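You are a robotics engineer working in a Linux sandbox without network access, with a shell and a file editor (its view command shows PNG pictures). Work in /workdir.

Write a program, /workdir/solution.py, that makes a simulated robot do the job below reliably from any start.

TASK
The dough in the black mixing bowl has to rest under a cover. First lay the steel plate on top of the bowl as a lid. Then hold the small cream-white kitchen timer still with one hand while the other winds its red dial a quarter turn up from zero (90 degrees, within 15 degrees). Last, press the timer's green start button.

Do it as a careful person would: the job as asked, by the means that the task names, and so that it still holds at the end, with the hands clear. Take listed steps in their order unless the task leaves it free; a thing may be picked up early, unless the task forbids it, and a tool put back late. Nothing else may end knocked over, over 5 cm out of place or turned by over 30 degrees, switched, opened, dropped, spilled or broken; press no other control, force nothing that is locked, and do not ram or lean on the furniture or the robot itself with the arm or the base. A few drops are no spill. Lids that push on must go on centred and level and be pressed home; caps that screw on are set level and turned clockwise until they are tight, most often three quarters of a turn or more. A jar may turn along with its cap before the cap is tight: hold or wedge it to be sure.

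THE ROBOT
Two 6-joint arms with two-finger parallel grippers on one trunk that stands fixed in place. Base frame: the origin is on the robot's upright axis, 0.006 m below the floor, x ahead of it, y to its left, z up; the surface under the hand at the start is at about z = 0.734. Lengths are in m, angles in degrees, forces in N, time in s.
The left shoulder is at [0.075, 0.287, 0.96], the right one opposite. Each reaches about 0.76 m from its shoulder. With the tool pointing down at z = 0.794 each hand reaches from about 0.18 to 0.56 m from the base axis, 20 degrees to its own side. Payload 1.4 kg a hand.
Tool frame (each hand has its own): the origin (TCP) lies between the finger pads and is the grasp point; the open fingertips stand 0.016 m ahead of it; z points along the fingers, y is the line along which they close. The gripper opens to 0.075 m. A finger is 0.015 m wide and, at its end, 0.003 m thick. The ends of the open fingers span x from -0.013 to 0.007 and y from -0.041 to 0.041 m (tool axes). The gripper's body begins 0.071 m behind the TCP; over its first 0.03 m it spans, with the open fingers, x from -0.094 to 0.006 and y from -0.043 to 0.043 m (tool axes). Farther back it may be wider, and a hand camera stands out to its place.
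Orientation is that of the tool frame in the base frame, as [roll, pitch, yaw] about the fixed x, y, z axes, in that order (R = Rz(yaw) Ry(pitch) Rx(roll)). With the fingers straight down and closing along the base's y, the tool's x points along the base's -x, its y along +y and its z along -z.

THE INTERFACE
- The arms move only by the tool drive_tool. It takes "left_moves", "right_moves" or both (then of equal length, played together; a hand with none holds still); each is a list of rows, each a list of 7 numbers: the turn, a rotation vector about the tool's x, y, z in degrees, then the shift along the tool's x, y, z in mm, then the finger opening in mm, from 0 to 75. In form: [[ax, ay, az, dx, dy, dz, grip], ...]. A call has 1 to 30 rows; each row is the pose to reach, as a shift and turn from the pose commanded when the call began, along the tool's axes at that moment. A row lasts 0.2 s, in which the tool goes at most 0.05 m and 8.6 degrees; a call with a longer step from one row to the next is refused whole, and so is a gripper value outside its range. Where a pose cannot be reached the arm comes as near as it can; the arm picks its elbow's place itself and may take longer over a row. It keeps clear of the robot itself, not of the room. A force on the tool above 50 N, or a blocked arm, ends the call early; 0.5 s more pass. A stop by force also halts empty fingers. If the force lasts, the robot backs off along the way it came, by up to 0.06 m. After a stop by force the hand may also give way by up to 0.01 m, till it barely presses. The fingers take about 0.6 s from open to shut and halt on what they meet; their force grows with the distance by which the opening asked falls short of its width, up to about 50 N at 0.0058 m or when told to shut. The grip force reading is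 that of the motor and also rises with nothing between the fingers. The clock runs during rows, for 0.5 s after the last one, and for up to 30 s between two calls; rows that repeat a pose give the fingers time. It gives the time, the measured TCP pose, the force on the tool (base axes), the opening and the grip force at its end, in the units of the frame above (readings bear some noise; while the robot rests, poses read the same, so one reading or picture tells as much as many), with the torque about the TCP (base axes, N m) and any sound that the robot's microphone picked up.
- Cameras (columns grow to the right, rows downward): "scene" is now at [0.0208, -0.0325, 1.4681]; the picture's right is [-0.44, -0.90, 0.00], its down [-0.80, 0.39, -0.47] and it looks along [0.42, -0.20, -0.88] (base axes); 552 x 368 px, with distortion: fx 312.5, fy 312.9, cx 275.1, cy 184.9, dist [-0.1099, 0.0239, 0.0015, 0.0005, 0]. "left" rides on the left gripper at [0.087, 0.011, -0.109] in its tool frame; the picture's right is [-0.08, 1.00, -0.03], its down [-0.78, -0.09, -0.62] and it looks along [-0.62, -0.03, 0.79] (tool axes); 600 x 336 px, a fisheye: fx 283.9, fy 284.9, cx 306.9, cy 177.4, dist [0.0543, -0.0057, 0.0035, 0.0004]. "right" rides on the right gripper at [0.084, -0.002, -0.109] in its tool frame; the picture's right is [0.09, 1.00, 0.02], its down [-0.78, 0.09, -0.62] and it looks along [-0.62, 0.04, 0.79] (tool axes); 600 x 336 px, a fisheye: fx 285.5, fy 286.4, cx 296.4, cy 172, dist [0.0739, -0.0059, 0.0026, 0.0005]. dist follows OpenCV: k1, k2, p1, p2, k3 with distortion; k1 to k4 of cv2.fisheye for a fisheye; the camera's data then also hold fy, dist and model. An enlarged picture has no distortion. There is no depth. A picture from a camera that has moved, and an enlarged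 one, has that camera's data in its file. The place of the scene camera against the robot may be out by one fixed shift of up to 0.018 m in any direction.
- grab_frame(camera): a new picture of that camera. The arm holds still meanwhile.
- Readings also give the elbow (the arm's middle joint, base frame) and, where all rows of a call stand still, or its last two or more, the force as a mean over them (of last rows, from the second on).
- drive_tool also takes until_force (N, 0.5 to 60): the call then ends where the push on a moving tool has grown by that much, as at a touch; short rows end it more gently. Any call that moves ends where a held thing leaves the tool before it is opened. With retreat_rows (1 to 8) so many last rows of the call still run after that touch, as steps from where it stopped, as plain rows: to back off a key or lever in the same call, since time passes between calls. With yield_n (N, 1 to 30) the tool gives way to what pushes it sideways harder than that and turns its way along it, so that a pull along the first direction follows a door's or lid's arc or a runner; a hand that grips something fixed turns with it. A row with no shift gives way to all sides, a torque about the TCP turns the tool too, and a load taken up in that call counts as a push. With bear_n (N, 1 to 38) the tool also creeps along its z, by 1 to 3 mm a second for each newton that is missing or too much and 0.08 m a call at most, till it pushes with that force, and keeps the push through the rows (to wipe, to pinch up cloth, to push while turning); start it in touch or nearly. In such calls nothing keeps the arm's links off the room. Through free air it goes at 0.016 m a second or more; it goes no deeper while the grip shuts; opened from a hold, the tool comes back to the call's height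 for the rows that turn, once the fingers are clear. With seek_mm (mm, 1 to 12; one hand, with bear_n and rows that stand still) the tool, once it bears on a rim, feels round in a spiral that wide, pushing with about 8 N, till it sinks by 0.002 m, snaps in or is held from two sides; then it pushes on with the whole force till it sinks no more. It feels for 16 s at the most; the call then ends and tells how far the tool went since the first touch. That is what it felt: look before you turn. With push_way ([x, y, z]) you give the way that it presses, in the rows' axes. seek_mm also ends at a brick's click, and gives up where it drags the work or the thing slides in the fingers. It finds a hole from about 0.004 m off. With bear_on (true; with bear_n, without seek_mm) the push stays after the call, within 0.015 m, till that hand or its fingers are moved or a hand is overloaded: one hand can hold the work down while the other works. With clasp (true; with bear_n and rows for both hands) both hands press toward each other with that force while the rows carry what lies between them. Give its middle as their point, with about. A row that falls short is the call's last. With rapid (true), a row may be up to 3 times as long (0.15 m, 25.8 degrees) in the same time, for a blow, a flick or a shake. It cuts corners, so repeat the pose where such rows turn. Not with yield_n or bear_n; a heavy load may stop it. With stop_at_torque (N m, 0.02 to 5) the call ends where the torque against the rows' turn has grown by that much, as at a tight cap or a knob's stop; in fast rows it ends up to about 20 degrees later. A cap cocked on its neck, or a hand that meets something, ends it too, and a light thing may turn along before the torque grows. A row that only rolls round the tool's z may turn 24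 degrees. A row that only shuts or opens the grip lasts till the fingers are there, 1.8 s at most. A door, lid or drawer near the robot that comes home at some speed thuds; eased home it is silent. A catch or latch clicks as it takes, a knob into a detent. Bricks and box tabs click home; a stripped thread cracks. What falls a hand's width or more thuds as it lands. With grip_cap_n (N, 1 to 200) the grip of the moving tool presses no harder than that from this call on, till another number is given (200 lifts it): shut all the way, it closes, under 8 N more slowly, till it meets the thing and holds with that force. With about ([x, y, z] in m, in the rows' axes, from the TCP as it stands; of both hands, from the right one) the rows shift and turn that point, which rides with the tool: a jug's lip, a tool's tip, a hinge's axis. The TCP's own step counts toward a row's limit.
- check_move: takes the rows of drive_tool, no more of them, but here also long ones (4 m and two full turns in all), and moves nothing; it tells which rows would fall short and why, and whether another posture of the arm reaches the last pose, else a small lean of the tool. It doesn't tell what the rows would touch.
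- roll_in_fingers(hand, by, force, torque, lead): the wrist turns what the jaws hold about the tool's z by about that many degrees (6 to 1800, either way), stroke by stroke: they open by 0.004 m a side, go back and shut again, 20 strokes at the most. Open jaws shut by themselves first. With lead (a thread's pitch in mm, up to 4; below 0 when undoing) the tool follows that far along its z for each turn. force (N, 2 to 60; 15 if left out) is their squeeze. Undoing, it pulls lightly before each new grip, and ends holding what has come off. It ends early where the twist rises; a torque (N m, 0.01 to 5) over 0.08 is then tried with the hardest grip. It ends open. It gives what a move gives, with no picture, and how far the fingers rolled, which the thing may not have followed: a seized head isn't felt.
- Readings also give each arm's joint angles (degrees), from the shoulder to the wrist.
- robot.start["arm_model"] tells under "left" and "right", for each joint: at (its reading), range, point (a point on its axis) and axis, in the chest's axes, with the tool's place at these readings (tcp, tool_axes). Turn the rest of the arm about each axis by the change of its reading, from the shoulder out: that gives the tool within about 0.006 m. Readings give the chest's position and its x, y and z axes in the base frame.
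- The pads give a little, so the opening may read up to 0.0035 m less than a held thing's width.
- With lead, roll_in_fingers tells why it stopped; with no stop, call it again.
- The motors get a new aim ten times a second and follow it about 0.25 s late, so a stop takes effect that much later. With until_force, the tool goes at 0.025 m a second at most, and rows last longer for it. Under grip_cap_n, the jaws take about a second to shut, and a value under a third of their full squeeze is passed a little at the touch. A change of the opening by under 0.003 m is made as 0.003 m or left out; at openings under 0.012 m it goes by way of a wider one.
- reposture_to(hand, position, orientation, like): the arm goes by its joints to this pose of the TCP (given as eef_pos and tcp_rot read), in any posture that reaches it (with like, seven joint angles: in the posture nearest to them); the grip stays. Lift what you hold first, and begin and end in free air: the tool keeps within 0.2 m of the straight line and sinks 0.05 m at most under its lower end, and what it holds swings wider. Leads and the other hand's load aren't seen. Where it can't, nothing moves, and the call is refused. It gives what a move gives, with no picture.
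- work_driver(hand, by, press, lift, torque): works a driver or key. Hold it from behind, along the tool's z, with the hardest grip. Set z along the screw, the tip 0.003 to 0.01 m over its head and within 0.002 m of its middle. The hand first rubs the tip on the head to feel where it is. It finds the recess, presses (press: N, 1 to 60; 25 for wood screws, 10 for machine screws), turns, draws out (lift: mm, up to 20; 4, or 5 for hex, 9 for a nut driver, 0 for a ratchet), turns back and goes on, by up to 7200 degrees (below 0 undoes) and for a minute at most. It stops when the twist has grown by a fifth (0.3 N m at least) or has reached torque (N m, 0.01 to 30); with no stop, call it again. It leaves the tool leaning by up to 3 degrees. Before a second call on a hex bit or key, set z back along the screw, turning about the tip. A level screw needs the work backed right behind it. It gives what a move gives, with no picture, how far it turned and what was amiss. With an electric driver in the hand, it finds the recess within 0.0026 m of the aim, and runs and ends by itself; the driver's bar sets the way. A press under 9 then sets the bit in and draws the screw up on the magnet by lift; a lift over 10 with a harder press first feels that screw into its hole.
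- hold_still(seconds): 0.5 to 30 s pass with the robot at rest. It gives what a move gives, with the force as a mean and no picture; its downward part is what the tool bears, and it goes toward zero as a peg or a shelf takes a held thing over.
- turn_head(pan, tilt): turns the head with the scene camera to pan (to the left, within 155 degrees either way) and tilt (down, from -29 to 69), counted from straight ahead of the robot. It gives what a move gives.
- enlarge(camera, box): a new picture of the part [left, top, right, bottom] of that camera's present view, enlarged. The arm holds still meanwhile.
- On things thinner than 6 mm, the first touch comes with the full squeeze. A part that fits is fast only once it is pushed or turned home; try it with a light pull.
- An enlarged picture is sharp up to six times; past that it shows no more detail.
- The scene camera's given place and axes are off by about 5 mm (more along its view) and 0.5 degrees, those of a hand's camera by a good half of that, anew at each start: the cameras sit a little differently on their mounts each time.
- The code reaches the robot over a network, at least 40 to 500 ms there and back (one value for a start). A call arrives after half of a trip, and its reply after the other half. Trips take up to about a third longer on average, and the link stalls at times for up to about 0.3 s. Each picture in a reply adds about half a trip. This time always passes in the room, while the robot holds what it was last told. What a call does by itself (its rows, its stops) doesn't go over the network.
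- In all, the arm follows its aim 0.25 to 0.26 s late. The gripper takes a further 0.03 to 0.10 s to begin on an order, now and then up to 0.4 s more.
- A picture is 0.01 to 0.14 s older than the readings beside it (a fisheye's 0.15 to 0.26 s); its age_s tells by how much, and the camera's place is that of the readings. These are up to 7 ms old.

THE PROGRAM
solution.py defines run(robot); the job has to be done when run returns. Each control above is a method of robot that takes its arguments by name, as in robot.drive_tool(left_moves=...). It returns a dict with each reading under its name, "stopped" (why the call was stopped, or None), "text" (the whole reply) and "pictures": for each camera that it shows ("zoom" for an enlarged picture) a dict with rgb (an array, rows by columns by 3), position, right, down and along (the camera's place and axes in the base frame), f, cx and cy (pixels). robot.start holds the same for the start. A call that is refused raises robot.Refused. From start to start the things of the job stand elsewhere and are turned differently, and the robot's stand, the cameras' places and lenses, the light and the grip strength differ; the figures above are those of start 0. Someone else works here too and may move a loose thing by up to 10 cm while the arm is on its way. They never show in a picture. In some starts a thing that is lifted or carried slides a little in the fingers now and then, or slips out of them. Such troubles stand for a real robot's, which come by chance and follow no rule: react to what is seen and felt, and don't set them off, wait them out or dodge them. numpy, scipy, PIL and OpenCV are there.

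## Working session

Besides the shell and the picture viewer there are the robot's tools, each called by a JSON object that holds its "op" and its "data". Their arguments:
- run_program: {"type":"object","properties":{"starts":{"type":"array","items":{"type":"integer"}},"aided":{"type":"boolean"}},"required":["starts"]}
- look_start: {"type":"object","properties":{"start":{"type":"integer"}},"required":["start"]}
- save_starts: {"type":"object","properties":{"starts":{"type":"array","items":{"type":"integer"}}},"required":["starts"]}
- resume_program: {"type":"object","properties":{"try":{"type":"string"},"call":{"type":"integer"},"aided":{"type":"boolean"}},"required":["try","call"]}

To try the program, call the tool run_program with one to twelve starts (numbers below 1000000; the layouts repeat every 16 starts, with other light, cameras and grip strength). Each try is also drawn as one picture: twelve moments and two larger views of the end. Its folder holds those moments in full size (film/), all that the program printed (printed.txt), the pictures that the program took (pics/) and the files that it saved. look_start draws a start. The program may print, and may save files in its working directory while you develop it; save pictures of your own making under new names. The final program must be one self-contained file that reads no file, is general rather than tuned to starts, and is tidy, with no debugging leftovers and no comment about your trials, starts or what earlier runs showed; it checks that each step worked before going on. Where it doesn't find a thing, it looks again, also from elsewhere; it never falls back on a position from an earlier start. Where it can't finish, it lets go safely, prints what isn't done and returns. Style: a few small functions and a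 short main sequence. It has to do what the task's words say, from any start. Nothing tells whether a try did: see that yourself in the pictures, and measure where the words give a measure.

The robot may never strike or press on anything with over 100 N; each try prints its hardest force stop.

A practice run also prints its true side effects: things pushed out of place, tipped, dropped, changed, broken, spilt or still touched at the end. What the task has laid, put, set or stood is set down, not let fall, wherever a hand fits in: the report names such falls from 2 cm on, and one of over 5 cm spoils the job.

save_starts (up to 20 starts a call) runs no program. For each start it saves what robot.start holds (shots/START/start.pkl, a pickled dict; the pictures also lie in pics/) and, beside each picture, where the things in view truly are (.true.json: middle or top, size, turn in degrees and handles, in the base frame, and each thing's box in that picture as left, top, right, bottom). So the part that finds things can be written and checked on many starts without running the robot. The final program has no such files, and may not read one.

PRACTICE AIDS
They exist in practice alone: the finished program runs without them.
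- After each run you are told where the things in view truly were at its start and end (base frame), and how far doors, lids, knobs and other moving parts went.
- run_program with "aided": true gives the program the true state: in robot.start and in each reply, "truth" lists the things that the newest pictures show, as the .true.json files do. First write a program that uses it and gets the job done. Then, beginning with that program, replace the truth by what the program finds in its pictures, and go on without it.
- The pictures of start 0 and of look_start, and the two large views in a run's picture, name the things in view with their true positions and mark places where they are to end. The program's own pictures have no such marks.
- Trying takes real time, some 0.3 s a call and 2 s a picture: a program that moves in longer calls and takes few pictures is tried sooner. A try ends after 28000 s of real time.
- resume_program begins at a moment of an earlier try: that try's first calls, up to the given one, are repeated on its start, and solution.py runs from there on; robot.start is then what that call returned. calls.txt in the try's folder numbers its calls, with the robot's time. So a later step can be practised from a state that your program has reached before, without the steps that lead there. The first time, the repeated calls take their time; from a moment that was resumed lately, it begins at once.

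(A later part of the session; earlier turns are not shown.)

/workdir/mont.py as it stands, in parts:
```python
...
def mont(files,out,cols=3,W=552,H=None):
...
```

View /workdir/pics/a.png

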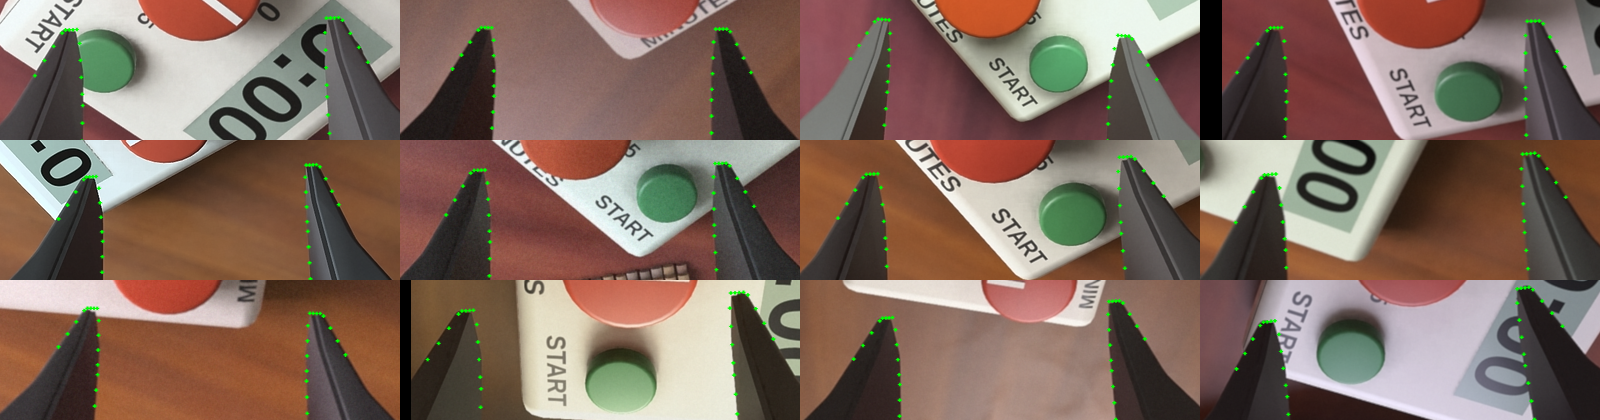

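```bash
cd /workdir && ls dev runs && cat dev/base.py
```

```text
dev:
__pycache__
base.py
see.py
t1.py
t2.py
t3.py
t4.py
t5.py
t6.py
t7.py

runs:
003_start9
004_start0
005_start0
006_start0
007_start1
007_start10
007_start12
007_start14
007_start15
007_start2
007_start3
007_start4
007_start5
007_start6
007_start7
007_start9
import numpy as np, pickle, json, cv2, glob
from scipy.spatial.transform import Rotation as Rot
UP=np.array([0,0,1.])
BASE={'left':np.array([.06,.3,.96]),'right':np.array([.06,-.3,.96])}
def unit(v): return v/np.linalg.norm(v,axis=-1,keepdims=True)
def heading(deg): return np.array([np.cos(np.radians(deg)),np.sin(np.radians(deg)),0.])
def bearing(v): return np.degrees(np.arctan2(v[1],v[0]))
def turn(axis,deg): return Rot.from_rotvec(np.asarray(axis,float)*np.radians(deg)).as_matrix()
DOWN=np.diag([-1.,1,-1])
def tool(az,lean=0,roll=0):
    return turn(UP,az)@turn([0,1,0],-lean)@DOWN@turn(UP,roll)
def ik(side,p,R):
    w=p-R@[.044,0,.1661]-BASE[side]
    out=unit(w*[1,1,0]); n=np.cross(UP,out); z=R[:,2]
    d=unit(z-n*(z@n))
    v=w-.0741*d-.02*out
    L=np.linalg.norm(v)
    c=(L*L-.264**2-.2523**2)/(2*.264*.2523)
    bend=np.arccos(np.clip(c,-1,1))
    q2=np.arctan2(v@out,v[2])-np.arctan2(.2523*np.sin(bend),.264+.2523*np.cos(bend))
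    q3=bend+np.radians(13.75)
    q4=np.arctan2(d@out,d[2])%(2*np.pi)-q2-q3
    x0=np.cross(n,d)
    q6=np.arctan2(np.cross(x0,R[:,0])@z,x0@R[:,0])
    return np.degrees([np.arctan2(out[1],out[0]),q2,q3,q4,np.arcsin(z@n),q6]),L
class Log:
    def __init__(s,robot):
        s.r=robot; s.start=robot.start; s.Refused=robot.Refused; s.n=0
        s.f=open('log.pkl','wb'); s.put('start',{},robot.start)
    def put(s,name,kw,r):
        pickle.dump((s.n,name,kw,{k:v for k,v in r.items() if k!='pictures'}),s.f); s.f.flush()
    def __getattr__(s,name):
        def call(**kw):
            s.n+=1
            r=getattr(s.r,name)(**kw); s.put(name,kw,r); return r
        return call
def readlog(d):
    f=open(d+'/log.pkl','rb'); o=[]
    while True:
        try: o.append(pickle.load(f))
        except EOFError: return o
def loadpic(f):
    p=json.load(open(f[:-4]+'.json'))
    p={k:(np.array(v,float) if isinstance(v,list) else v) for k,v in p.items()}
    p['rgb']=cv2.imread(f)[:,:,::-1].copy(); return p
class Arm:
    def __init__(s,robot,side):
        s.robot=robot; s.side=side; s.grip=75; s.read(robot.start)
    def read(s,r):
        s.r=r; s.p=np.array(r[s.side+'_eef_pos']); s.R=Rot.from_euler('xyz',r[s.side+'_tcp_rot'],degrees=True).as_matrix()
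        s.F=np.array(r[s.side+'_wrist_force']); s.w=r[s.side+'_gripper_width']; s.q=r[s.side+'_joint angles']; return r
    def rows(s,p,R,v,w):
        d=s.R.T@(p-s.p)*1000; a=Rot.from_matrix(s.R.T@R).as_rotvec(degrees=True)
        n=int(min(30,max(1,np.ceil(max(np.linalg.norm(d)/v,np.linalg.norm(a)/w)))))
        return [[*map(float,a*k/n),*map(float,d*k/n),float(s.grip)] for k in range(1,n+1)]
    def go(s,p=None,R=None,grip=None,v=35,w=7,hold=0,**kw):
        if grip is not None: s.grip=grip
        rows=s.rows(s.p if p is None else np.asarray(p,float),s.R if R is None else R,v,w)
        return s.read(s.robot.drive_tool(**{s.side+'_moves':rows+rows[-1:]*hold},**kw))
    def show(s,tag=''):
        std={'stopped','text','time_s','pictures','truth','chest position','chest axes','head pan, tilt'}
        ex={k:v for k,v in s.r.items() if k not in std and not k.startswith(('left_','right_')) and 'joints allow' not in k}
        print(getattr(s.robot,'n',''),tag,s.side,s.p,s.r[s.side+'_tcp_rot'],'F',s.F,'T',s.r[s.side+'_ft_torque'],'w',s.w,s.r[s.side+'_grasp_force'],s.r['stopped'] or '',ex or '')
def project(pic,P):
    A=np.array([pic['right'],pic['down'],pic['along']])
    c=(np.asarray(P,float)-pic['position'])@A.T
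    x=c[...,:2]/c[...,2:]
    r=np.linalg.norm(x,axis=-1,keepdims=True)+1e-12
    k=pic.get('dist')
    if pic.get('model')=='fisheye':
        t=np.arctan(r); x=x*t*(1+k[0]*t**2+k[1]*t**4+k[2]*t**6+k[3]*t**8)/r
    elif pic.get('model')=='radial':
        u,v=x[...,:1],x[...,1:]
        x=x*(1+k[0]*r**2+k[1]*r**4+k[4]*r**6)+np.concatenate([2*k[2]*u*v+k[3]*(r*r+2*u*u),k[2]*(r*r+2*v*v)+2*k[3]*u*v],-1)
    return x*[pic['f'],pic.get('fy',pic['f'])]+[pic['cx'],pic['cy']]

class Arm2(Arm):
    def __init__(s,robot,side):
        super().__init__(robot,side); s.cp,s.cR=s.p.copy(),s.R.copy()
    def jump(s,p,R):
        s.read(s.robot.reposture_to(hand=s.side,position=[*map(float,p)],orientation=Rot.from_matrix(R).as_euler('xyz',degrees=True).tolist()))
        s.cp,s.cR=np.array(p,float),R
    def go(s,p=None,R=None,grip=None,v=35,w=7,hold=0,n=1,**kw):
        p=s.cp if p is None else np.asarray(p,float); R=s.cR if R is None else R
        g0=s.grip
        if grip is not None: s.grip=grip
        d=s.cR.T@(p-s.cp)*1000; a=Rot.from_matrix(s.cR.T@R).as_rotvec(degrees=True)
        n=int(min(30-hold,max(n,np.ceil(max(np.linalg.norm(d)/v,np.linalg.norm(a)/w)))))
        rows=[[*map(float,a*k/n),*map(float,d*k/n),float(g0+(s.grip-g0)*k/n)] for k in range(1,n+1)]
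        s.cp,s.cR=p,R
        return s.read(s.robot.drive_tool(**{s.side+'_moves':rows+rows[-1:]*hold},**kw))
    def settle(s,p,R,k=2):
        for i in range(k): s.go(s.cp+p-s.p,R@s.R.T@s.cR)
def zoom(robot,cam,pic,P,size):
    c=project(pic,P); h=pic['f']*size/np.linalg.norm(P-pic['position']); H,W=pic['rgb'].shape[:2]
    return robot.enlarge(camera=cam,box=[int(max(0,c[0]-h)),int(max(0,c[1]-h)),int(min(W,c[0]+h)),int(min(H,c[1]+h))])
def truth(r,name):
    for t in r.get('truth',[]):
        if t['name']==name: return t
```

```bash
cd /workdir && cat dev/see.py && cat dev/t7.py && cat solution.py && cat mont.py
```

```text
from base import *
from scipy import ndimage, signal, optimize
RNG=np.random.default_rng(0)

def lookup(image,uv):
    flat=uv.reshape(-1,uv.shape[-2],2).astype(np.float32)
    return cv2.remap(image,flat,None,cv2.INTER_LINEAR).reshape(uv.shape[:-1]+image.shape[2:])

def blur(image,s): return cv2.GaussianBlur(image,(0,0),s)

def level_grid(centre,half,step):
    t=np.arange(-half,half+step/2,step)
    return centre+np.stack([*np.meshgrid(t,t,indexing='ij'),np.zeros((len(t),)*2)],-1)

def top_view(pic,grid): return lookup(np.float32(pic['rgb']),project(pic,grid))

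def edge_field(rgb,floor=.035):
    tone=np.log(blur(np.float32(rgb),.9)+20)
    g=np.gradient(tone,axis=1)+1j*np.gradient(tone,axis=0)
    return (g*g).sum(-1)/((abs(g)**2).sum(-1)+floor**2)

def rings(pic,z=.8,step=.004):
    centre=pic['position']+pic['along']*(z-pic['position'][2])/pic['along'][2]
    grid=level_grid(centre,.6,step); rgb=top_view(pic,grid); field=edge_field(rgb)
    radii=np.arange(.065,.145,.003)
    k=level_grid(0,.148,step); k=k[...,1]+1j*k[...,0]
    votes=[]
    for r in radii:
        w=np.exp(-((abs(k)-r)/.003)**2)
        votes.append(signal.fftconvolve(field,w*np.exp(-2j*np.angle(k))/w.sum(),'same').real)
    best=np.max(votes,0); which=np.argmax(votes,0); out=[]
    for i,j in np.argwhere((best==ndimage.maximum_filter(best,21))&(best>.3)):
        r=radii[which[i,j]]
        inside=rgb[np.linalg.norm(grid-grid[i,j],axis=-1)<.85*r]
        v=inside.max(1)+1
        out.append(dict(c=grid[i,j],r=r,vote=best[i,j],sat=np.median(np.ptp(inside,axis=1)/v),con=np.percentile(v,20)/np.percentile(v,90),v=np.percentile(v,20)))
    return sorted(out,key=lambda o:-o['vote'])

def circle(r=1.,z=0.,lo=-180,hi=180,n=60):
    a=np.radians(np.linspace(lo,hi,n))
    return np.stack([r*np.cos(a),r*np.sin(a),np.full(n,z)],-1)
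PLATE=np.array([circle(),circle(.89,-.167)])

def fit_rings(pic,shape,centre,across,along,tilt):
    field=edge_field(pic['rgb'],.02); field=np.float32(np.dstack([field.real,field.imag]))
    field=.4*blur(field,.7)+.3*blur(field,2)+.3*blur(field,5)
    ray=unit(centre-pic['position']); side=unit(np.cross(ray,pic['right']))
    axes=np.array([side*across,np.cross(ray,side)*across,ray*along])
    def pose(x): return centre+x[:,:3]@axes,Rot.from_rotvec(x[:,3:]@np.eye(3)[:2]*tilt,degrees=True).as_matrix()
    def misfit(x):
        c,R=pose(x.T)
        uv=project(pic,c[:,None,None]+np.einsum('nij,rkj->nrki',R,shape))
        t=np.gradient(uv,axis=2)@[1,1j]
        return ((lookup(field,uv)@[1,1j])*np.conj(t/abs(t))**2).real.mean((1,2))
    best=optimize.differential_evolution(misfit,[(-1,1)]*5,strategy='randtobest1bin',popsize=30,recombination=.9,maxiter=150,tol=.002,seed=0,polish=False,vectorized=True,updating='deferred')
    c,R=pose(best.x[None])
    return c[0],R[0],-best.fun
def draw(pic,curves,col=(0,255,0),im=None):
    im=pic['rgb'][:,:,::-1].copy() if im is None else im
    for p in project(pic,np.reshape(curves,(-1,3))):
        if abs(p).max()<5000: cv2.circle(im,(int(round(p[0]*8)),int(round(p[1]*8))),10,col,-1,cv2.LINE_AA,3)
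    return im

def redness(rgb): return (rgb[...,0]-rgb[...,1])/(rgb[...,0]+rgb[...,1]+20)
def paleness(rgb): return rgb.min(-1)/(rgb.max(-1)+20)

def spot_knobs(pic,centre,half):
    step=.002
    grid=level_grid(centre,half,step); rgb=top_view(pic,grid)
    red=blur(redness(rgb),1.5); white=blur(rgb.min(-1),.7)
    way,span=[a.ravel() for a in np.meshgrid(np.exp(1j*np.radians(np.arange(0,360,3))),np.arange(.026,.06,.001)/step)]
    ring=np.exp(1j*np.radians(np.arange(0,360,15)))
    def at(image,z): return lookup(image,np.stack([z.imag,z.real],-1))
    best=(0,None,None)
    for i,j in np.argwhere((red==ndimage.minimum_filter(red,15))&(red<-.06)):
        near=np.linalg.norm(grid-grid[i,j],axis=-1)<.016
        i,j=ndimage.center_of_mass(near&(red<.5*red[i,j]))
        b=i+1j*j; d=(b+way*span)[:,None]; s=span[:,None]
        level=np.percentile(at(white,b+7*ring[None]),70)+1
        core=np.hstack([d+.28*s*ring,d+.14*s*ring])
        around=np.hstack([d+.55*s*ring,b+.38*s*ring[::2]])
        score=at(red,core).mean(1)*(np.minimum(at(white,around)/level,.8).mean(1)-at(white,core).mean(1)/level).clip(0)
        k=score.argmax()
        if score[k]>best[0]:
            best=(score[k],*[grid[0,0]+[z.real*step,z.imag*step,0] for z in(d[k,0],b)])
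    return best


def arcs(x,y,z,r,parts=4,lo=0,hi=360):
    a=np.radians(lo+(hi-lo)*(np.arange(parts*12)+.5)/(parts*12)).reshape(parts,12)
    return np.stack([x+r*np.cos(a),y+r*np.sin(a),np.full(a.shape,z)],-1)
def box(x,y,z,a,b,part=.9):
    t=np.linspace(-part,part,12); one=np.ones(12)
    return np.array([np.stack([x+a*u,y+b*v,z*one],-1) for u,v in((t,one),(t,-one),(one,t),(-one,t))])
def timer_shape(k):
    return np.vstack([box(k[0],k[1],0,k[2],k[3]),box(k[4],k[5],k[6],.5,k[7],.85),arcs(0,0,.17,k[8],3),arcs(0,0,k[9],k[10],2),arcs(k[11],k[12],k[13],k[14],2)])
K=np.array([.18,.51,.35,.132,.185,.195,-.045,.53,.172,.01,.185,.474,-.013,.045,.103])
PLATE=np.vstack([arcs(0,0,0,1,6),arcs(0,0,-.167,.89,4)])

def field_of(pic):
    field=edge_field(pic['rgb'],.02); field=np.float32(np.dstack([field.real,field.imag]))
    return .4*blur(field,.7)+.3*blur(field,2)+.3*blur(field,5)
def agreement(field,uv):
    t=np.gradient(uv,axis=-2)@[1,1j]
    return -((lookup(field,uv)@[1,1j])*np.conj(t/abs(t))**2).real
def fit_outline(pic,shape,centre,R0,across,along,tilt=0,yaw=0,stretch=0,tries=3):
    field=field_of(pic)
    ray=unit(centre-pic['position']); side=unit(np.cross(ray,pic['right']))
    axes=np.array([side*across,np.cross(ray,side)*across,ray*along])
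    def pose(x): return centre+x[:,:3]@axes,Rot.from_rotvec(x[:,3:6]*[tilt,tilt,yaw],degrees=True).as_matrix()@R0,1+x[:,6:]*stretch*UP
    def misfit(x):
        c,R,k=pose(x.T)
        P=c[:,None]+shape.reshape(-1,3)@(R*k[:,None]).transpose(0,2,1)
        return -agreement(field,project(pic,P).reshape(len(c),-1,12,2)).mean((1,2))
    runs=[optimize.differential_evolution(misfit,[(-1,1)]*7,strategy='randtobest1bin',popsize=20,recombination=.9,maxiter=200,tol=.002,seed=s,polish=False,vectorized=True,updating='deferred') for s in range(tries)]
    best=min(runs,key=lambda b:b.fun)
    c,R,k=pose(best.x[None])
    return c[0],R[0],k[0],-best.fun,[round(float(-b.fun),2) for b in runs]

K=np.array([0.18, 0.508, 0.351, 0.134, 0.182, 0.207, -0.041, 0.54, 0.168, 0.015, 0.189, 0.472, -0.014, 0.045, 0.106])
BUTTON=np.array([.473,-.013,.045])
def spot_timer(pic,centre,half):
    grid=level_grid(centre,half,.002); red=blur(redness(top_view(pic,grid)),1.5)
    white=blur(np.float32(pic['rgb'].min(-1)),.002*pic['f']/np.linalg.norm(centre-pic['position']))
    face=level_grid(np.array([.18,.21,0]),.72,.06).reshape(-1,3)
    slope=(centre-pic['position'])/(pic['position']-centre)[2]
    dial=arcs(0,0,.09,.12).reshape(-1,3)
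    want=(abs(face-[.18,.21,0]).max(1)<.52)&(np.linalg.norm(face,axis=1)>.2)&(np.linalg.norm(face-BUTTON,axis=1)>.12)
    want=np.append(want,np.zeros(len(dial))); want=unit(want-want.mean())
    yaw,size=[a.ravel() for a in np.meshgrid(np.arange(0,360,4),np.geomspace(.06,.125,20))]
    R=Rot.from_euler('z',yaw,degrees=True).as_matrix()
    spots=(np.vstack([face,dial])-BUTTON)@R.transpose(0,2,1)*size[:,None,None]
    best=(0,None,None,None)
    peaks=np.argwhere((red==ndimage.minimum_filter(red,15))&(red<-.06))
    for i,j in sorted(peaks,key=lambda p:red[tuple(p)])[:25]:
        button=grid[(np.linalg.norm(grid-grid[i,j],axis=-1)<.018)&(red<.5*red[i,j])].mean(0)
        seen=lookup(white,project(pic,button+spots))
        score=unit(seen-seen.mean(1,keepdims=True)+1e-6)@want
        k=score.argmax()
        if score[k]>best[0]: best=(score[k],button,R[k],size[k])
    return best
def fit_timer(pic,spot,size,shape,tilt,stretch=0):
    eye=pic['position']; _,b,R,s=spot
    b=eye+(b-eye)*size/s
    top=shape[-1].mean(0)*UP+BUTTON*[1,1,0]
    c,R,k,q,qs=fit_outline(pic,(shape-top)*size,b,R,.006,.15*np.linalg.norm(b-eye),tilt,15,stretch)
    return c-R@(top*k*size),R,k,q,qs
from see import *
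np.set_printoptions(precision=2,suppress=True,linewidth=220)
def joints(side,p,R):
    q,L=ik(side,p,R); W=p-R@[.044,0,.1661]; out=heading(q[0]); n=np.cross(UP,out); z=R[:,2]; d=unit(z-n*(z@n))
    S=BASE[side]+.02*out; E=S+.264*turn(n,q[1])@UP
    return q,[(BASE[side],UP),(S,n),(E,n),(W-.0741*d,n),(W,np.cross(d,n)),(W,z)]
log=readlog('../runs/006_start0'); X=[];Y=[]
for n,name,kw,r in log:
    if name=='reposture_to' and kw['hand']=='right': cp=np.array(kw['position']); cR=Rot.from_euler('xyz',kw['orientation'],degrees=True).as_matrix()
    elif name=='drive_tool':
        row=np.array(kw['right_moves'][-1]); cp=cp+cR@row[3:6]/1000; cR=cR@Rot.from_rotvec(row[:3],degrees=True).as_matrix()
    else: continue
    p=np.array(r['right_eef_pos']); R=Rot.from_euler('xyz',r['right_tcp_rot'],degrees=True).as_matrix()
    q,J=joints('right',p,R); F=np.array(r['right_wrist_force']); T=np.array(r['right_ft_torque'])
    tau=np.array([a@(np.cross(p-o,F)+T) for o,a in J]); dq=q-ik('right',cp,cR)[0]
    X.append(np.radians(dq));Y.append(tau)
    if n in(8,11,13,19,28,38,44): print(n,dq,tau)
X,Y=np.array(X),np.array(Y); print('kp',(X*Y).sum(0)/(X*X).sum(0))
# finger outline
import pickle
def fingers(k,w):
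    t=np.linspace(0,1,12)[:,None]
    P=lambda x,y,z:np.array([x,w*500+y,z])/1000
    A=P(k[0],k[1],16); B=P(k[2],k[3],-4); C=P(k[4],0,15); D=P(k[5],0,8); E=P(k[6],k[7],-4); F=P(k[8],.3,16); G=P(k[8],k[1]-.3,16)
    one=np.array([a+(b-a)*t for a,b in((A,B),(C,D),(D,E),(F,G))])
    return np.vstack([one,one*[1,-1,1]])
data=[]
for d in sorted(glob.glob('../runs/007_*')):
    f=sorted(glob.glob(d+'/pics/*.png'))[3:]; log=readlog(d)
    idx=[i for i,l in enumerate(log) if l[1] in('grab_frame','enlarge')]
    side=f[7].split('_')[-1][:-4]; data.append((loadpic(f[9]),log[idx[8]-1][3],side))
for d in glob.glob('../shots/*/start.pkl'):
    s=pickle.load(open(d,'rb'))
    for side in BASE: data.append((s['pictures'][side],s,side))
k=np.array([6,3,6,6,3,-3,-14,0,6.])
for rep in range(3):
    fits=[];off=[]
    for pic,r,side in (data if rep==2 else data[:12]):
        p=np.array(r[side+'_eef_pos']); R=Rot.from_euler('xyz',r[side+'_tcp_rot'],degrees=True).as_matrix(); w=r[side+'_gripper_width']
        c,_,_,q,qs=fit_outline(pic,fingers(k,w),p,R,.008,.012); fits.append((pic,field_of(pic),c,R,w)); off.append([*R.T@(c-p)*1000,q])
    off=np.array(off)
    if rep==2: break
    def mis(k): return -np.mean([agreement(F,project(pic,c+fingers(k,w)@R.T)).mean() for pic,F,c,R,w in fits])+.002*((k[0]-6)**2+(k[2]-6)**2+k[7]**2)
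    b=optimize.minimize(mis,k,method='Nelder-Mead',options=dict(initial_simplex=k+np.vstack([k*0,np.eye(len(k))*1.5]),maxiter=1000,adaptive=True)); print(mis(k),b.fun,b.x); k=b.x
print(off[:12]); g=off[off[:,3]>.45]; print(len(g),len(off),g.mean(0),g.std(0))
import sys
sys.path.insert(0,'..'); from mont import mont
ims=[]
for pic,F,c,R,w in fits[:12]:
    im=draw(pic,c+fingers(k,w)[:,::3]@R.T); u=project(pic,c+R@[0,0,.008]).astype(int)+300
    ims.append(np.pad(im,((300,300),(300,300),(0,0)))[u[1]-70:u[1]+70,u[0]-200:u[0]+200])
mont(ims,'../pics/a.png',4,400)
import sys; sys.path.insert(0,'/workdir/dev')
from base import *
def run(robot):
    robot=Log(robot)
    arms={s:Arm2(robot,s) for s in BASE}
    def park(A):
        k=np.sign(BASE[A.side][1]); A.jump([.06,k*.52,1.02],tool(k*90))
    for A in arms.values():
        if A.p[2]<1.0: A.go([*A.p[:2],1.0])
        park(A)
    r=robot.grab_frame(camera='scene')
    pl,bo,ti,di=[truth(r,n) for n in('steel plate','mixing bowl','kitchen timer','timer dial')]
    m=np.mean([t['centre'] for t in (pl,bo,ti)],0)-r['pictures']['scene']['position']
    robot.turn_head(pan=bearing(m),tilt=np.degrees(np.arctan2(-m[2],np.hypot(*m[:2]))))
    sc=robot.grab_frame(camera='scene')['pictures']['scene']
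    for t,s in((pl,.14),(bo,.13),(ti,.075)): zoom(robot,'scene',sc,np.array(t['centre']),s)
    c=np.array(pl['centre']); z0,z1=pl['foot_top_z']; rad=np.mean(pl['size'][:2])/2
    side=min(BASE,key=lambda s:np.linalg.norm(bo['centre']-BASE[s])); A=arms[side]; k=np.sign(BASE[side][1])
    az=bearing(c-BASE[side]); R=tool(az,30,-k*90)
    tip=c-heading(az)*(rad-.009); tip[2]=z0+.005
    p=tip-R[:,2]*.016
    A.jump([*p[:2],.96],R); robot.grab_frame(camera=side)
    A.go(p-R[:,2]*.06,grip=36); robot.grab_frame(camera=side)
    A.go([*p[:2],.96],grip=75); park(A)
    d=np.array(di['centre'])
    side=min(BASE,key=lambda s:np.linalg.norm(d-BASE[s])); A=arms[side]
    R=tool(bearing(d-BASE[side]),0,60*np.sign(d[1]-.15))
    A.jump(d+[0,0,.1]-unit((d-BASE[side])*[1,1,0])*.03,R); robot.grab_frame(camera=side)
    A.go(d+[0,0,.045],grip=50); pic=robot.grab_frame(camera=side)['pictures'][side]
    zoom(robot,side,pic,np.array(ti['centre']),.075)
import sys,cv2,numpy as np,os
def mont(files,out,cols=3,W=552,H=None):
    ims=[]
    for f in files:
        im=cv2.imread(f) if isinstance(f,str) else f
        s=W/im.shape[1]
        if H: s=min(s,H/im.shape[0])
        im=cv2.resize(im,None,fx=s,fy=s,interpolation=cv2.INTER_AREA if s<1 else cv2.INTER_CUBIC)
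        if isinstance(f,str): cv2.putText(im,'/'.join(f.split('/')[-3::2])[:-4],(3,14),0,0.45,(0,255,255),1)
        ims.append(im)
    h=max(i.shape[0] for i in ims); w=max(i.shape[1] for i in ims)
    ims=[np.pad(i,((0,h-i.shape[0]),(0,w-i.shape[1]),(0,0))) for i in ims]
    while len(ims)%cols: ims.append(np.zeros_like(ims[0]))
    cv2.imwrite(out,np.vstack([np.hstack(ims[j:j+cols]) for j in range(0,len(ims),cols)]))
if __name__=='__main__':
    mont(sys.argv[4:],sys.argv[1],int(sys.argv[2]),int(sys.argv[3]))
```

```bash
cd /workdir && ls runs/007_start1 runs/007_start1/pics shots shots/0 shots/0/pics && cat shots/0/pics/*scene*.true.json | head -c 5000; python -c "
import sys; sys.path.insert(0,'.')
from mont import mont
import glob
fs=[sorted(glob.glob(d+'/pics/*.png'))[4] for d in sorted(glob.glob('runs/007_*'))]
mont(fs,'pics/a.png',3,552)"
```

```text
runs/007_start1:
calls.txt
film
film.png
log.pkl
pics
printed.txt
solution.py

runs/007_start1/pics:
000_left.json
000_left.png
000_right.json
000_right.png
000_scene.json
000_scene.png
006_scene.json
006_scene.png
008_scene.json
008_scene.png
009_zoom.json
009_zoom.png
010_zoom.json
010_zoom.png
011_zoom.json
011_zoom.png
013_right.json
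013_right.png
015_right.json
015_right.png
020_left.json
020_left.png
023_left.json
023_left.png
024_zoom.json
024_zoom.png

shots:
0
1
10
11
12
13
14
15
16
17
19
2
25
26
3
30
35
4
41
42
46
5
6
7
8
9

shots/0:
pics
start.pkl

shots/0/pics:
000_left.json
000_left.png
000_left.true.json
000_right.json
000_right.png
000_right.true.json
000_scene.json
000_scene.png
000_scene.true.json
{"time_s": 0.0, "things": [{"name": "steel plate", "centre": [0.43, -0.235, 0.746], "size": [0.211, 0.208, 0.022], "yaw": -153.0, "tilt": 0, "foot_top_z": [0.734, 0.757], "box": [238, 128, 316, 195]}, {"name": "mixing bowl", "centre": [0.69, -0.082, 0.783], "size": [0.175, 0.175, 0.088], "yaw": -95.0, "tilt": 0, "foot_top_z": [0.739, 0.827], "box": [155, 74, 219, 131]}, {"name": "kitchen timer", "centre": [0.546, 0.033, 0.745], "size": [0.081, 0.086, 0.022], "yaw": -10.0, "tilt": 0, "foot_top_z": [0.734, 0.756], "box": [153, 150, 188, 183]}, {"name": "timer dial", "centre": [0.529, 0.02, 0.765], "handles": [[0.529, 0.02, 0.765]], "moves": "turns", "axis": [0.0, 0.0, -1.0], "pivot": [0.529, 0.02, 0.757], "now": 0.0, "shut_open": [0.0, 180.0], "box": [169, 160, 181, 171]}, {"name": "timer start button", "centre": [0.566, 0.012, 0.759], "moves": "slides", "axis": [0.0, 0.0, -1.0], "now": -0.0, "shut_open": [0.0, 0.002], "box": [171, 152, 178, 159]}, {"name": "bamboo mat strip", "centre": [0.574, -0.381, 0.738], "moves": "turns", "axis": [-0.35, -0.94, 0.0], "pivot": [0.556, -0.375, 0.737], "now": -0.1, "shut_open": [-10.0, 270.0], "box": [251, 101, 347, 118]}, {"name": "bamboo mat strip", "centre": [0.574, -0.381, 0.735], "moves": "turns", "axis": [-0.35, -0.94, 0.0], "pivot": [0.592, -0.388, 0.735], "now": -0.0, "shut_open": [-100.0, 100.0], "box": [252, 103, 347, 119]}]}
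```

View /workdir/pics/a.png

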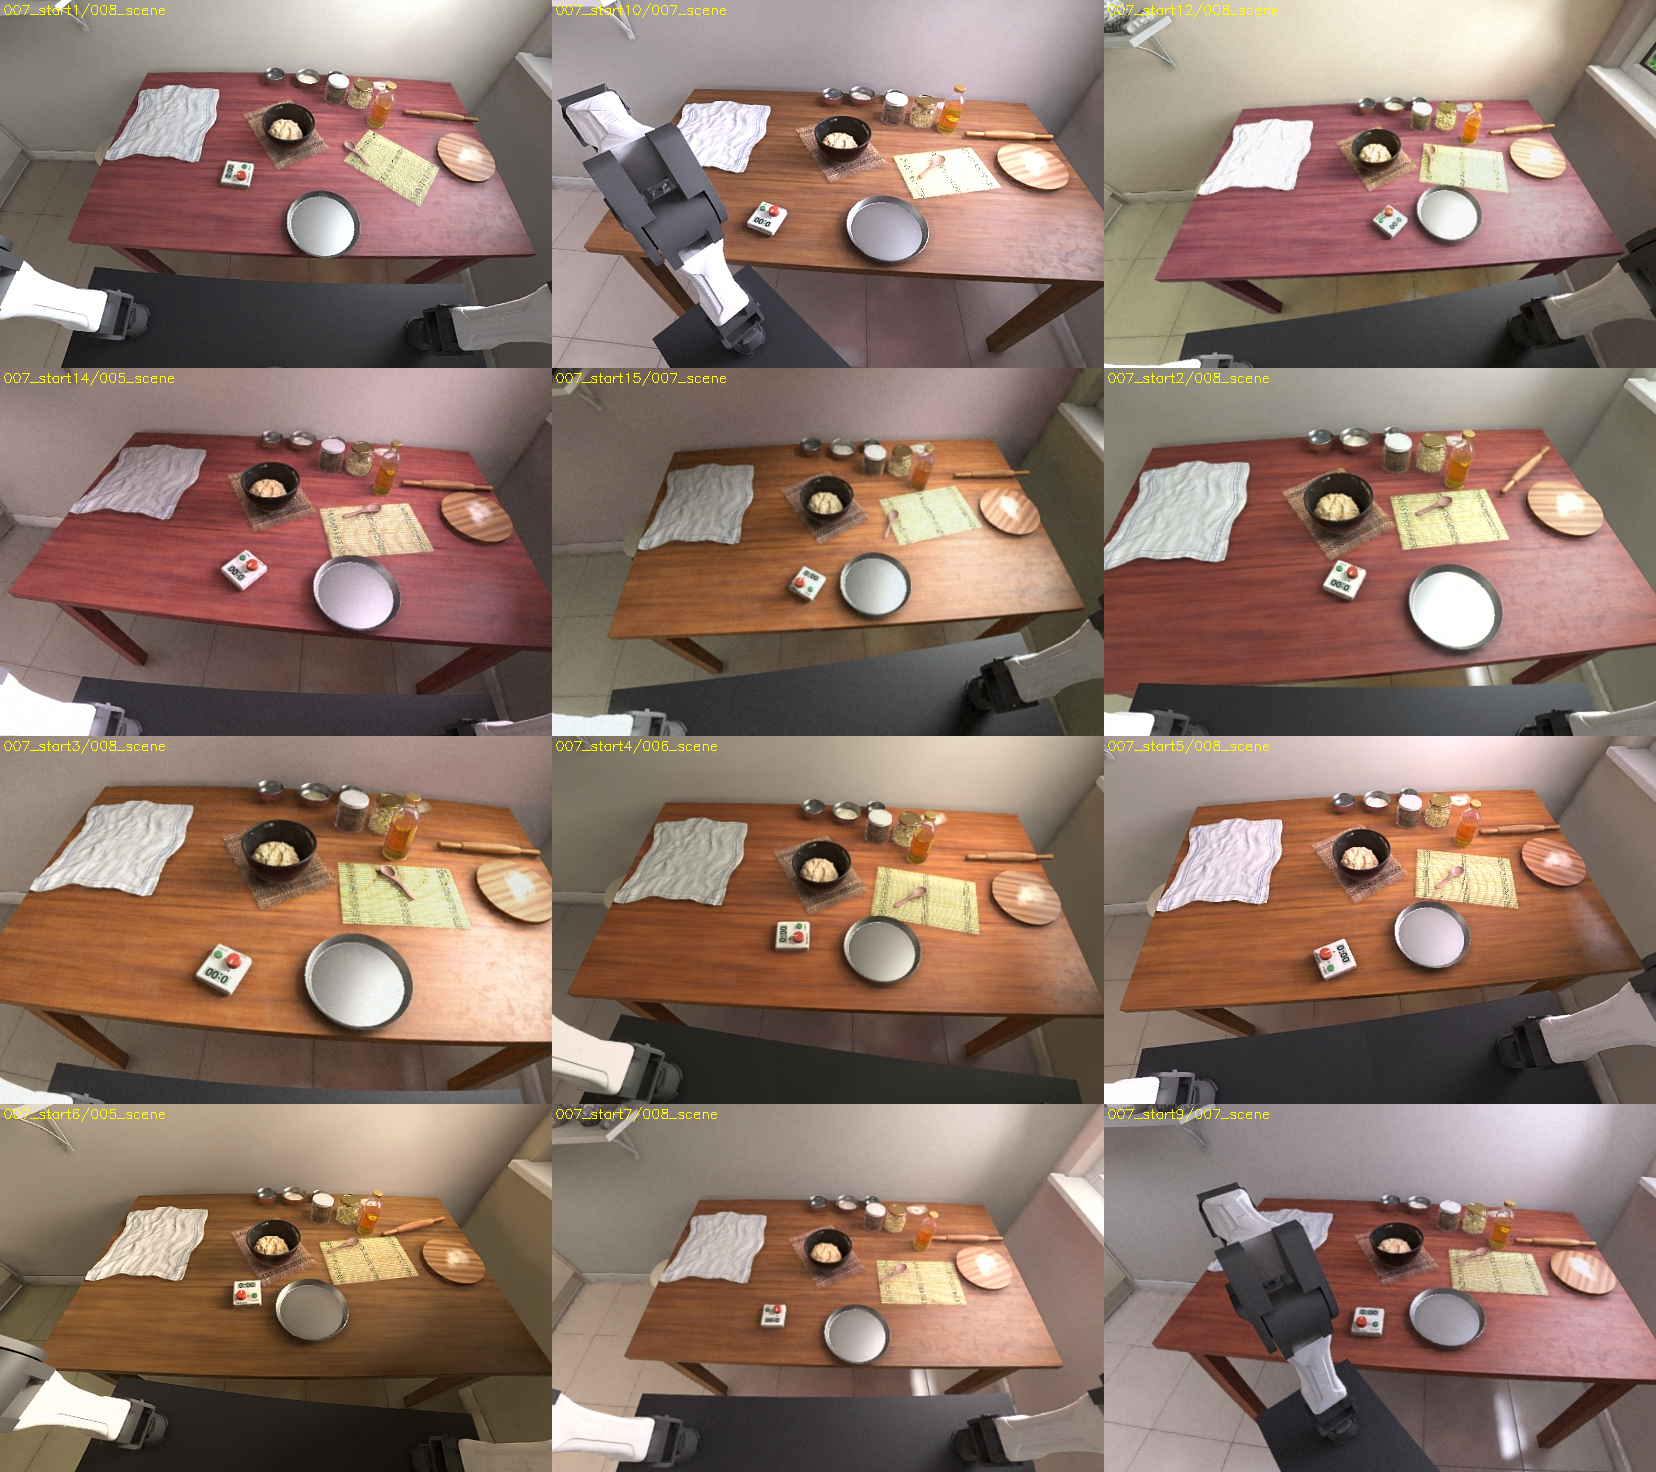

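```bash
cd /workdir && ls runs/006_start0/film runs/007_start1/film && python -c "
import sys,cv2; sys.path.insert(0,'.')
from mont import mont
import glob
fs=[sorted(glob.glob(d+'/film/*'))[-1] for d in sorted(glob.glob('runs/007_*'))[:2]]+[sorted(glob.glob(d+'/film/*'))[-2] for d in sorted(glob.glob('runs/007_*'))[:2]]
print([cv2.imread(f).shape for f in fs])
mont(fs,'pics/a.png',2,800)"
python - <<'E'
import json,numpy as np
for s in range(16):
    T={}
    for cam in('scene','left','right'):
        for t in json.load(open(f'/workdir/shots/{s}/pics/000_{cam}.true.json'))['things']: T[t['name']]=t
    print(s,[(n[:5],T[n]['centre'],T[n].get('size'),T[n].get('yaw')) for n in('steel plate','mixing bowl','kitchen timer') if n in T])
E
```

```text
runs/006_start0/film:
00_0s.png
01_5s.png
02_5s.png
03_11s.png
04_17s.png
05_17s.png
06_26s.png
07_26s.png
08_31s.png
09_38s.png
10_38s.png
11_38s.png

runs/007_start1/film:
00_0s.png
01_6s.png
02_6s.png
03_7s.png
04_7s.png
05_8s.png
06_8s.png
07_15s.png
08_15s.png
09_21s.png
10_21s.png
11_21s.png
[(400, 640, 3), (400, 640, 3), (400, 640, 3), (400, 640, 3)]
0 [('steel', [0.43, -0.235, 0.746], [0.211, 0.208, 0.022], -153.0), ('mixin', [0.69, -0.082, 0.783], [0.175, 0.175, 0.088], -95.0), ('kitch', [0.546, 0.033, 0.745], [0.081, 0.086, 0.022], -10.0)]
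1 [('steel', [0.358, -0.128, 0.741], [0.213, 0.21, 0.023], -82.0), ('mixin', [0.69, -0.018, 0.779], [0.177, 0.177, 0.089], -90.0), ('kitch', [0.522, 0.144, 0.74], [0.089, 0.094, 0.02], -6.0)]
2 [('steel', [0.366, -0.223, 0.784], [0.225, 0.222, 0.024], -97.0), ('mixin', [0.652, 0.068, 0.824], [0.187, 0.187, 0.094], -85.0), ('kitch', [0.438, 0.047, 0.784], [0.082, 0.087, 0.024], 65.0)]
3 [('steel', [0.4, -0.149, 0.827], [0.235, 0.231, 0.025], 71.0), ('mixin', [0.746, 0.045, 0.869], [0.195, 0.195, 0.098], -91.0), ('kitch', [0.41, 0.148, 0.826], [0.091, 0.097, 0.022], 66.0)]
4 [('steel', [0.467, -0.085, 0.719], [0.204, 0.201, 0.022], -65.0), ('mixin', [0.69, 0.111, 0.755], [0.169, 0.169, 0.085], -84.0), ('kitch', [0.473, 0.16, 0.718], [0.085, 0.09, 0.02], 9.0)]
5 [('steel', [0.395, -0.244, 0.743], [0.214, 0.211, 0.023], 100.0), ('mixin', [0.676, -0.08, 0.781], [0.178, 0.178, 0.089], -94.0), ('kitch', [0.358, 0.037, 0.742], [0.089, 0.094, 0.021], -164.0)]
6 [('steel', [0.456, -0.049, 0.801], [0.23, 0.227, 0.025], 105.0), ('mixin', [0.688, 0.102, 0.841], [0.191, 0.191, 0.096], -85.0), ('kitch', [0.494, 0.169, 0.799], [0.092, 0.097, 0.022], -80.0)]
7 [('steel', [0.383, -0.102, 0.726], [0.205, 0.202, 0.022], -107.0), ('mixin', [0.694, -0.011, 0.763], [0.17, 0.17, 0.085], -92.0), ('kitch', [0.447, 0.17, 0.726], [0.074, 0.078, 0.021], 89.0)]
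8 [('steel', [0.409, -0.154, 0.786], [0.227, 0.224, 0.024], 143.0), ('mixin', [0.697, 0.027, 0.826], [0.188, 0.188, 0.095], -90.0), ('kitch', [0.4, 0.209, 0.786], [0.081, 0.086, 0.024], 94.0)]
9 [('steel', [0.494, 0.4, 0.797], [0.228, 0.225, 0.024], -85.0), ('mixin', [0.559, 0.72, 0.837], [0.189, 0.189, 0.095], -44.0), ('kitch', [0.296, 0.536, 0.796], [0.089, 0.094, 0.023], -43.0)]
10 [('steel', [0.515, 0.282, 0.797], [0.226, 0.222, 0.024], -37.0), ('mixin', [0.677, 0.593, 0.837], [0.187, 0.187, 0.094], -50.0), ('kitch', [0.304, 0.548, 0.797], [0.084, 0.089, 0.024], 110.0)]
11 [('steel', [0.422, -0.125, 0.738], [0.209, 0.205, 0.022], -72.0), ('mixin', [0.705, 0.008, 0.775], [0.173, 0.173, 0.087], -90.0), ('kitch', [0.392, 0.17, 0.737], [0.079, 0.084, 0.02], 36.0)]
12 [('steel', [0.435, -0.256, 0.76], [0.214, 0.211, 0.023], -158.0), ('mixin', [0.703, -0.048, 0.798], [0.177, 0.177, 0.089], -96.0), ('kitch', [0.432, -0.058, 0.76], [0.08, 0.085, 0.023], 131.0)]
13 [('steel', [0.4, -0.172, 0.734], [0.208, 0.204, 0.022], 136.0), ('mixin', [0.667, 0.028, 0.771], [0.172, 0.172, 0.086], -85.0), ('kitch', [0.355, 0.177, 0.734], [0.085, 0.09, 0.022], 113.0)]
14 [('steel', [0.428, -0.187, 0.818], [0.231, 0.227, 0.025], 106.0), ('mixin', [0.789, 0.064, 0.859], [0.191, 0.191, 0.096], -94.0), ('kitch', [0.488, 0.122, 0.817], [0.093, 0.098, 0.022], 48.0)]
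15 [('steel', [0.397, -0.173, 0.714], [0.202, 0.199, 0.022], 175.0), ('mixin', [0.691, -0.07, 0.75], [0.168, 0.168, 0.084], -95.0), ('kitch', [0.426, 0.021, 0.713], [0.077, 0.082, 0.02], -128.0)]
```

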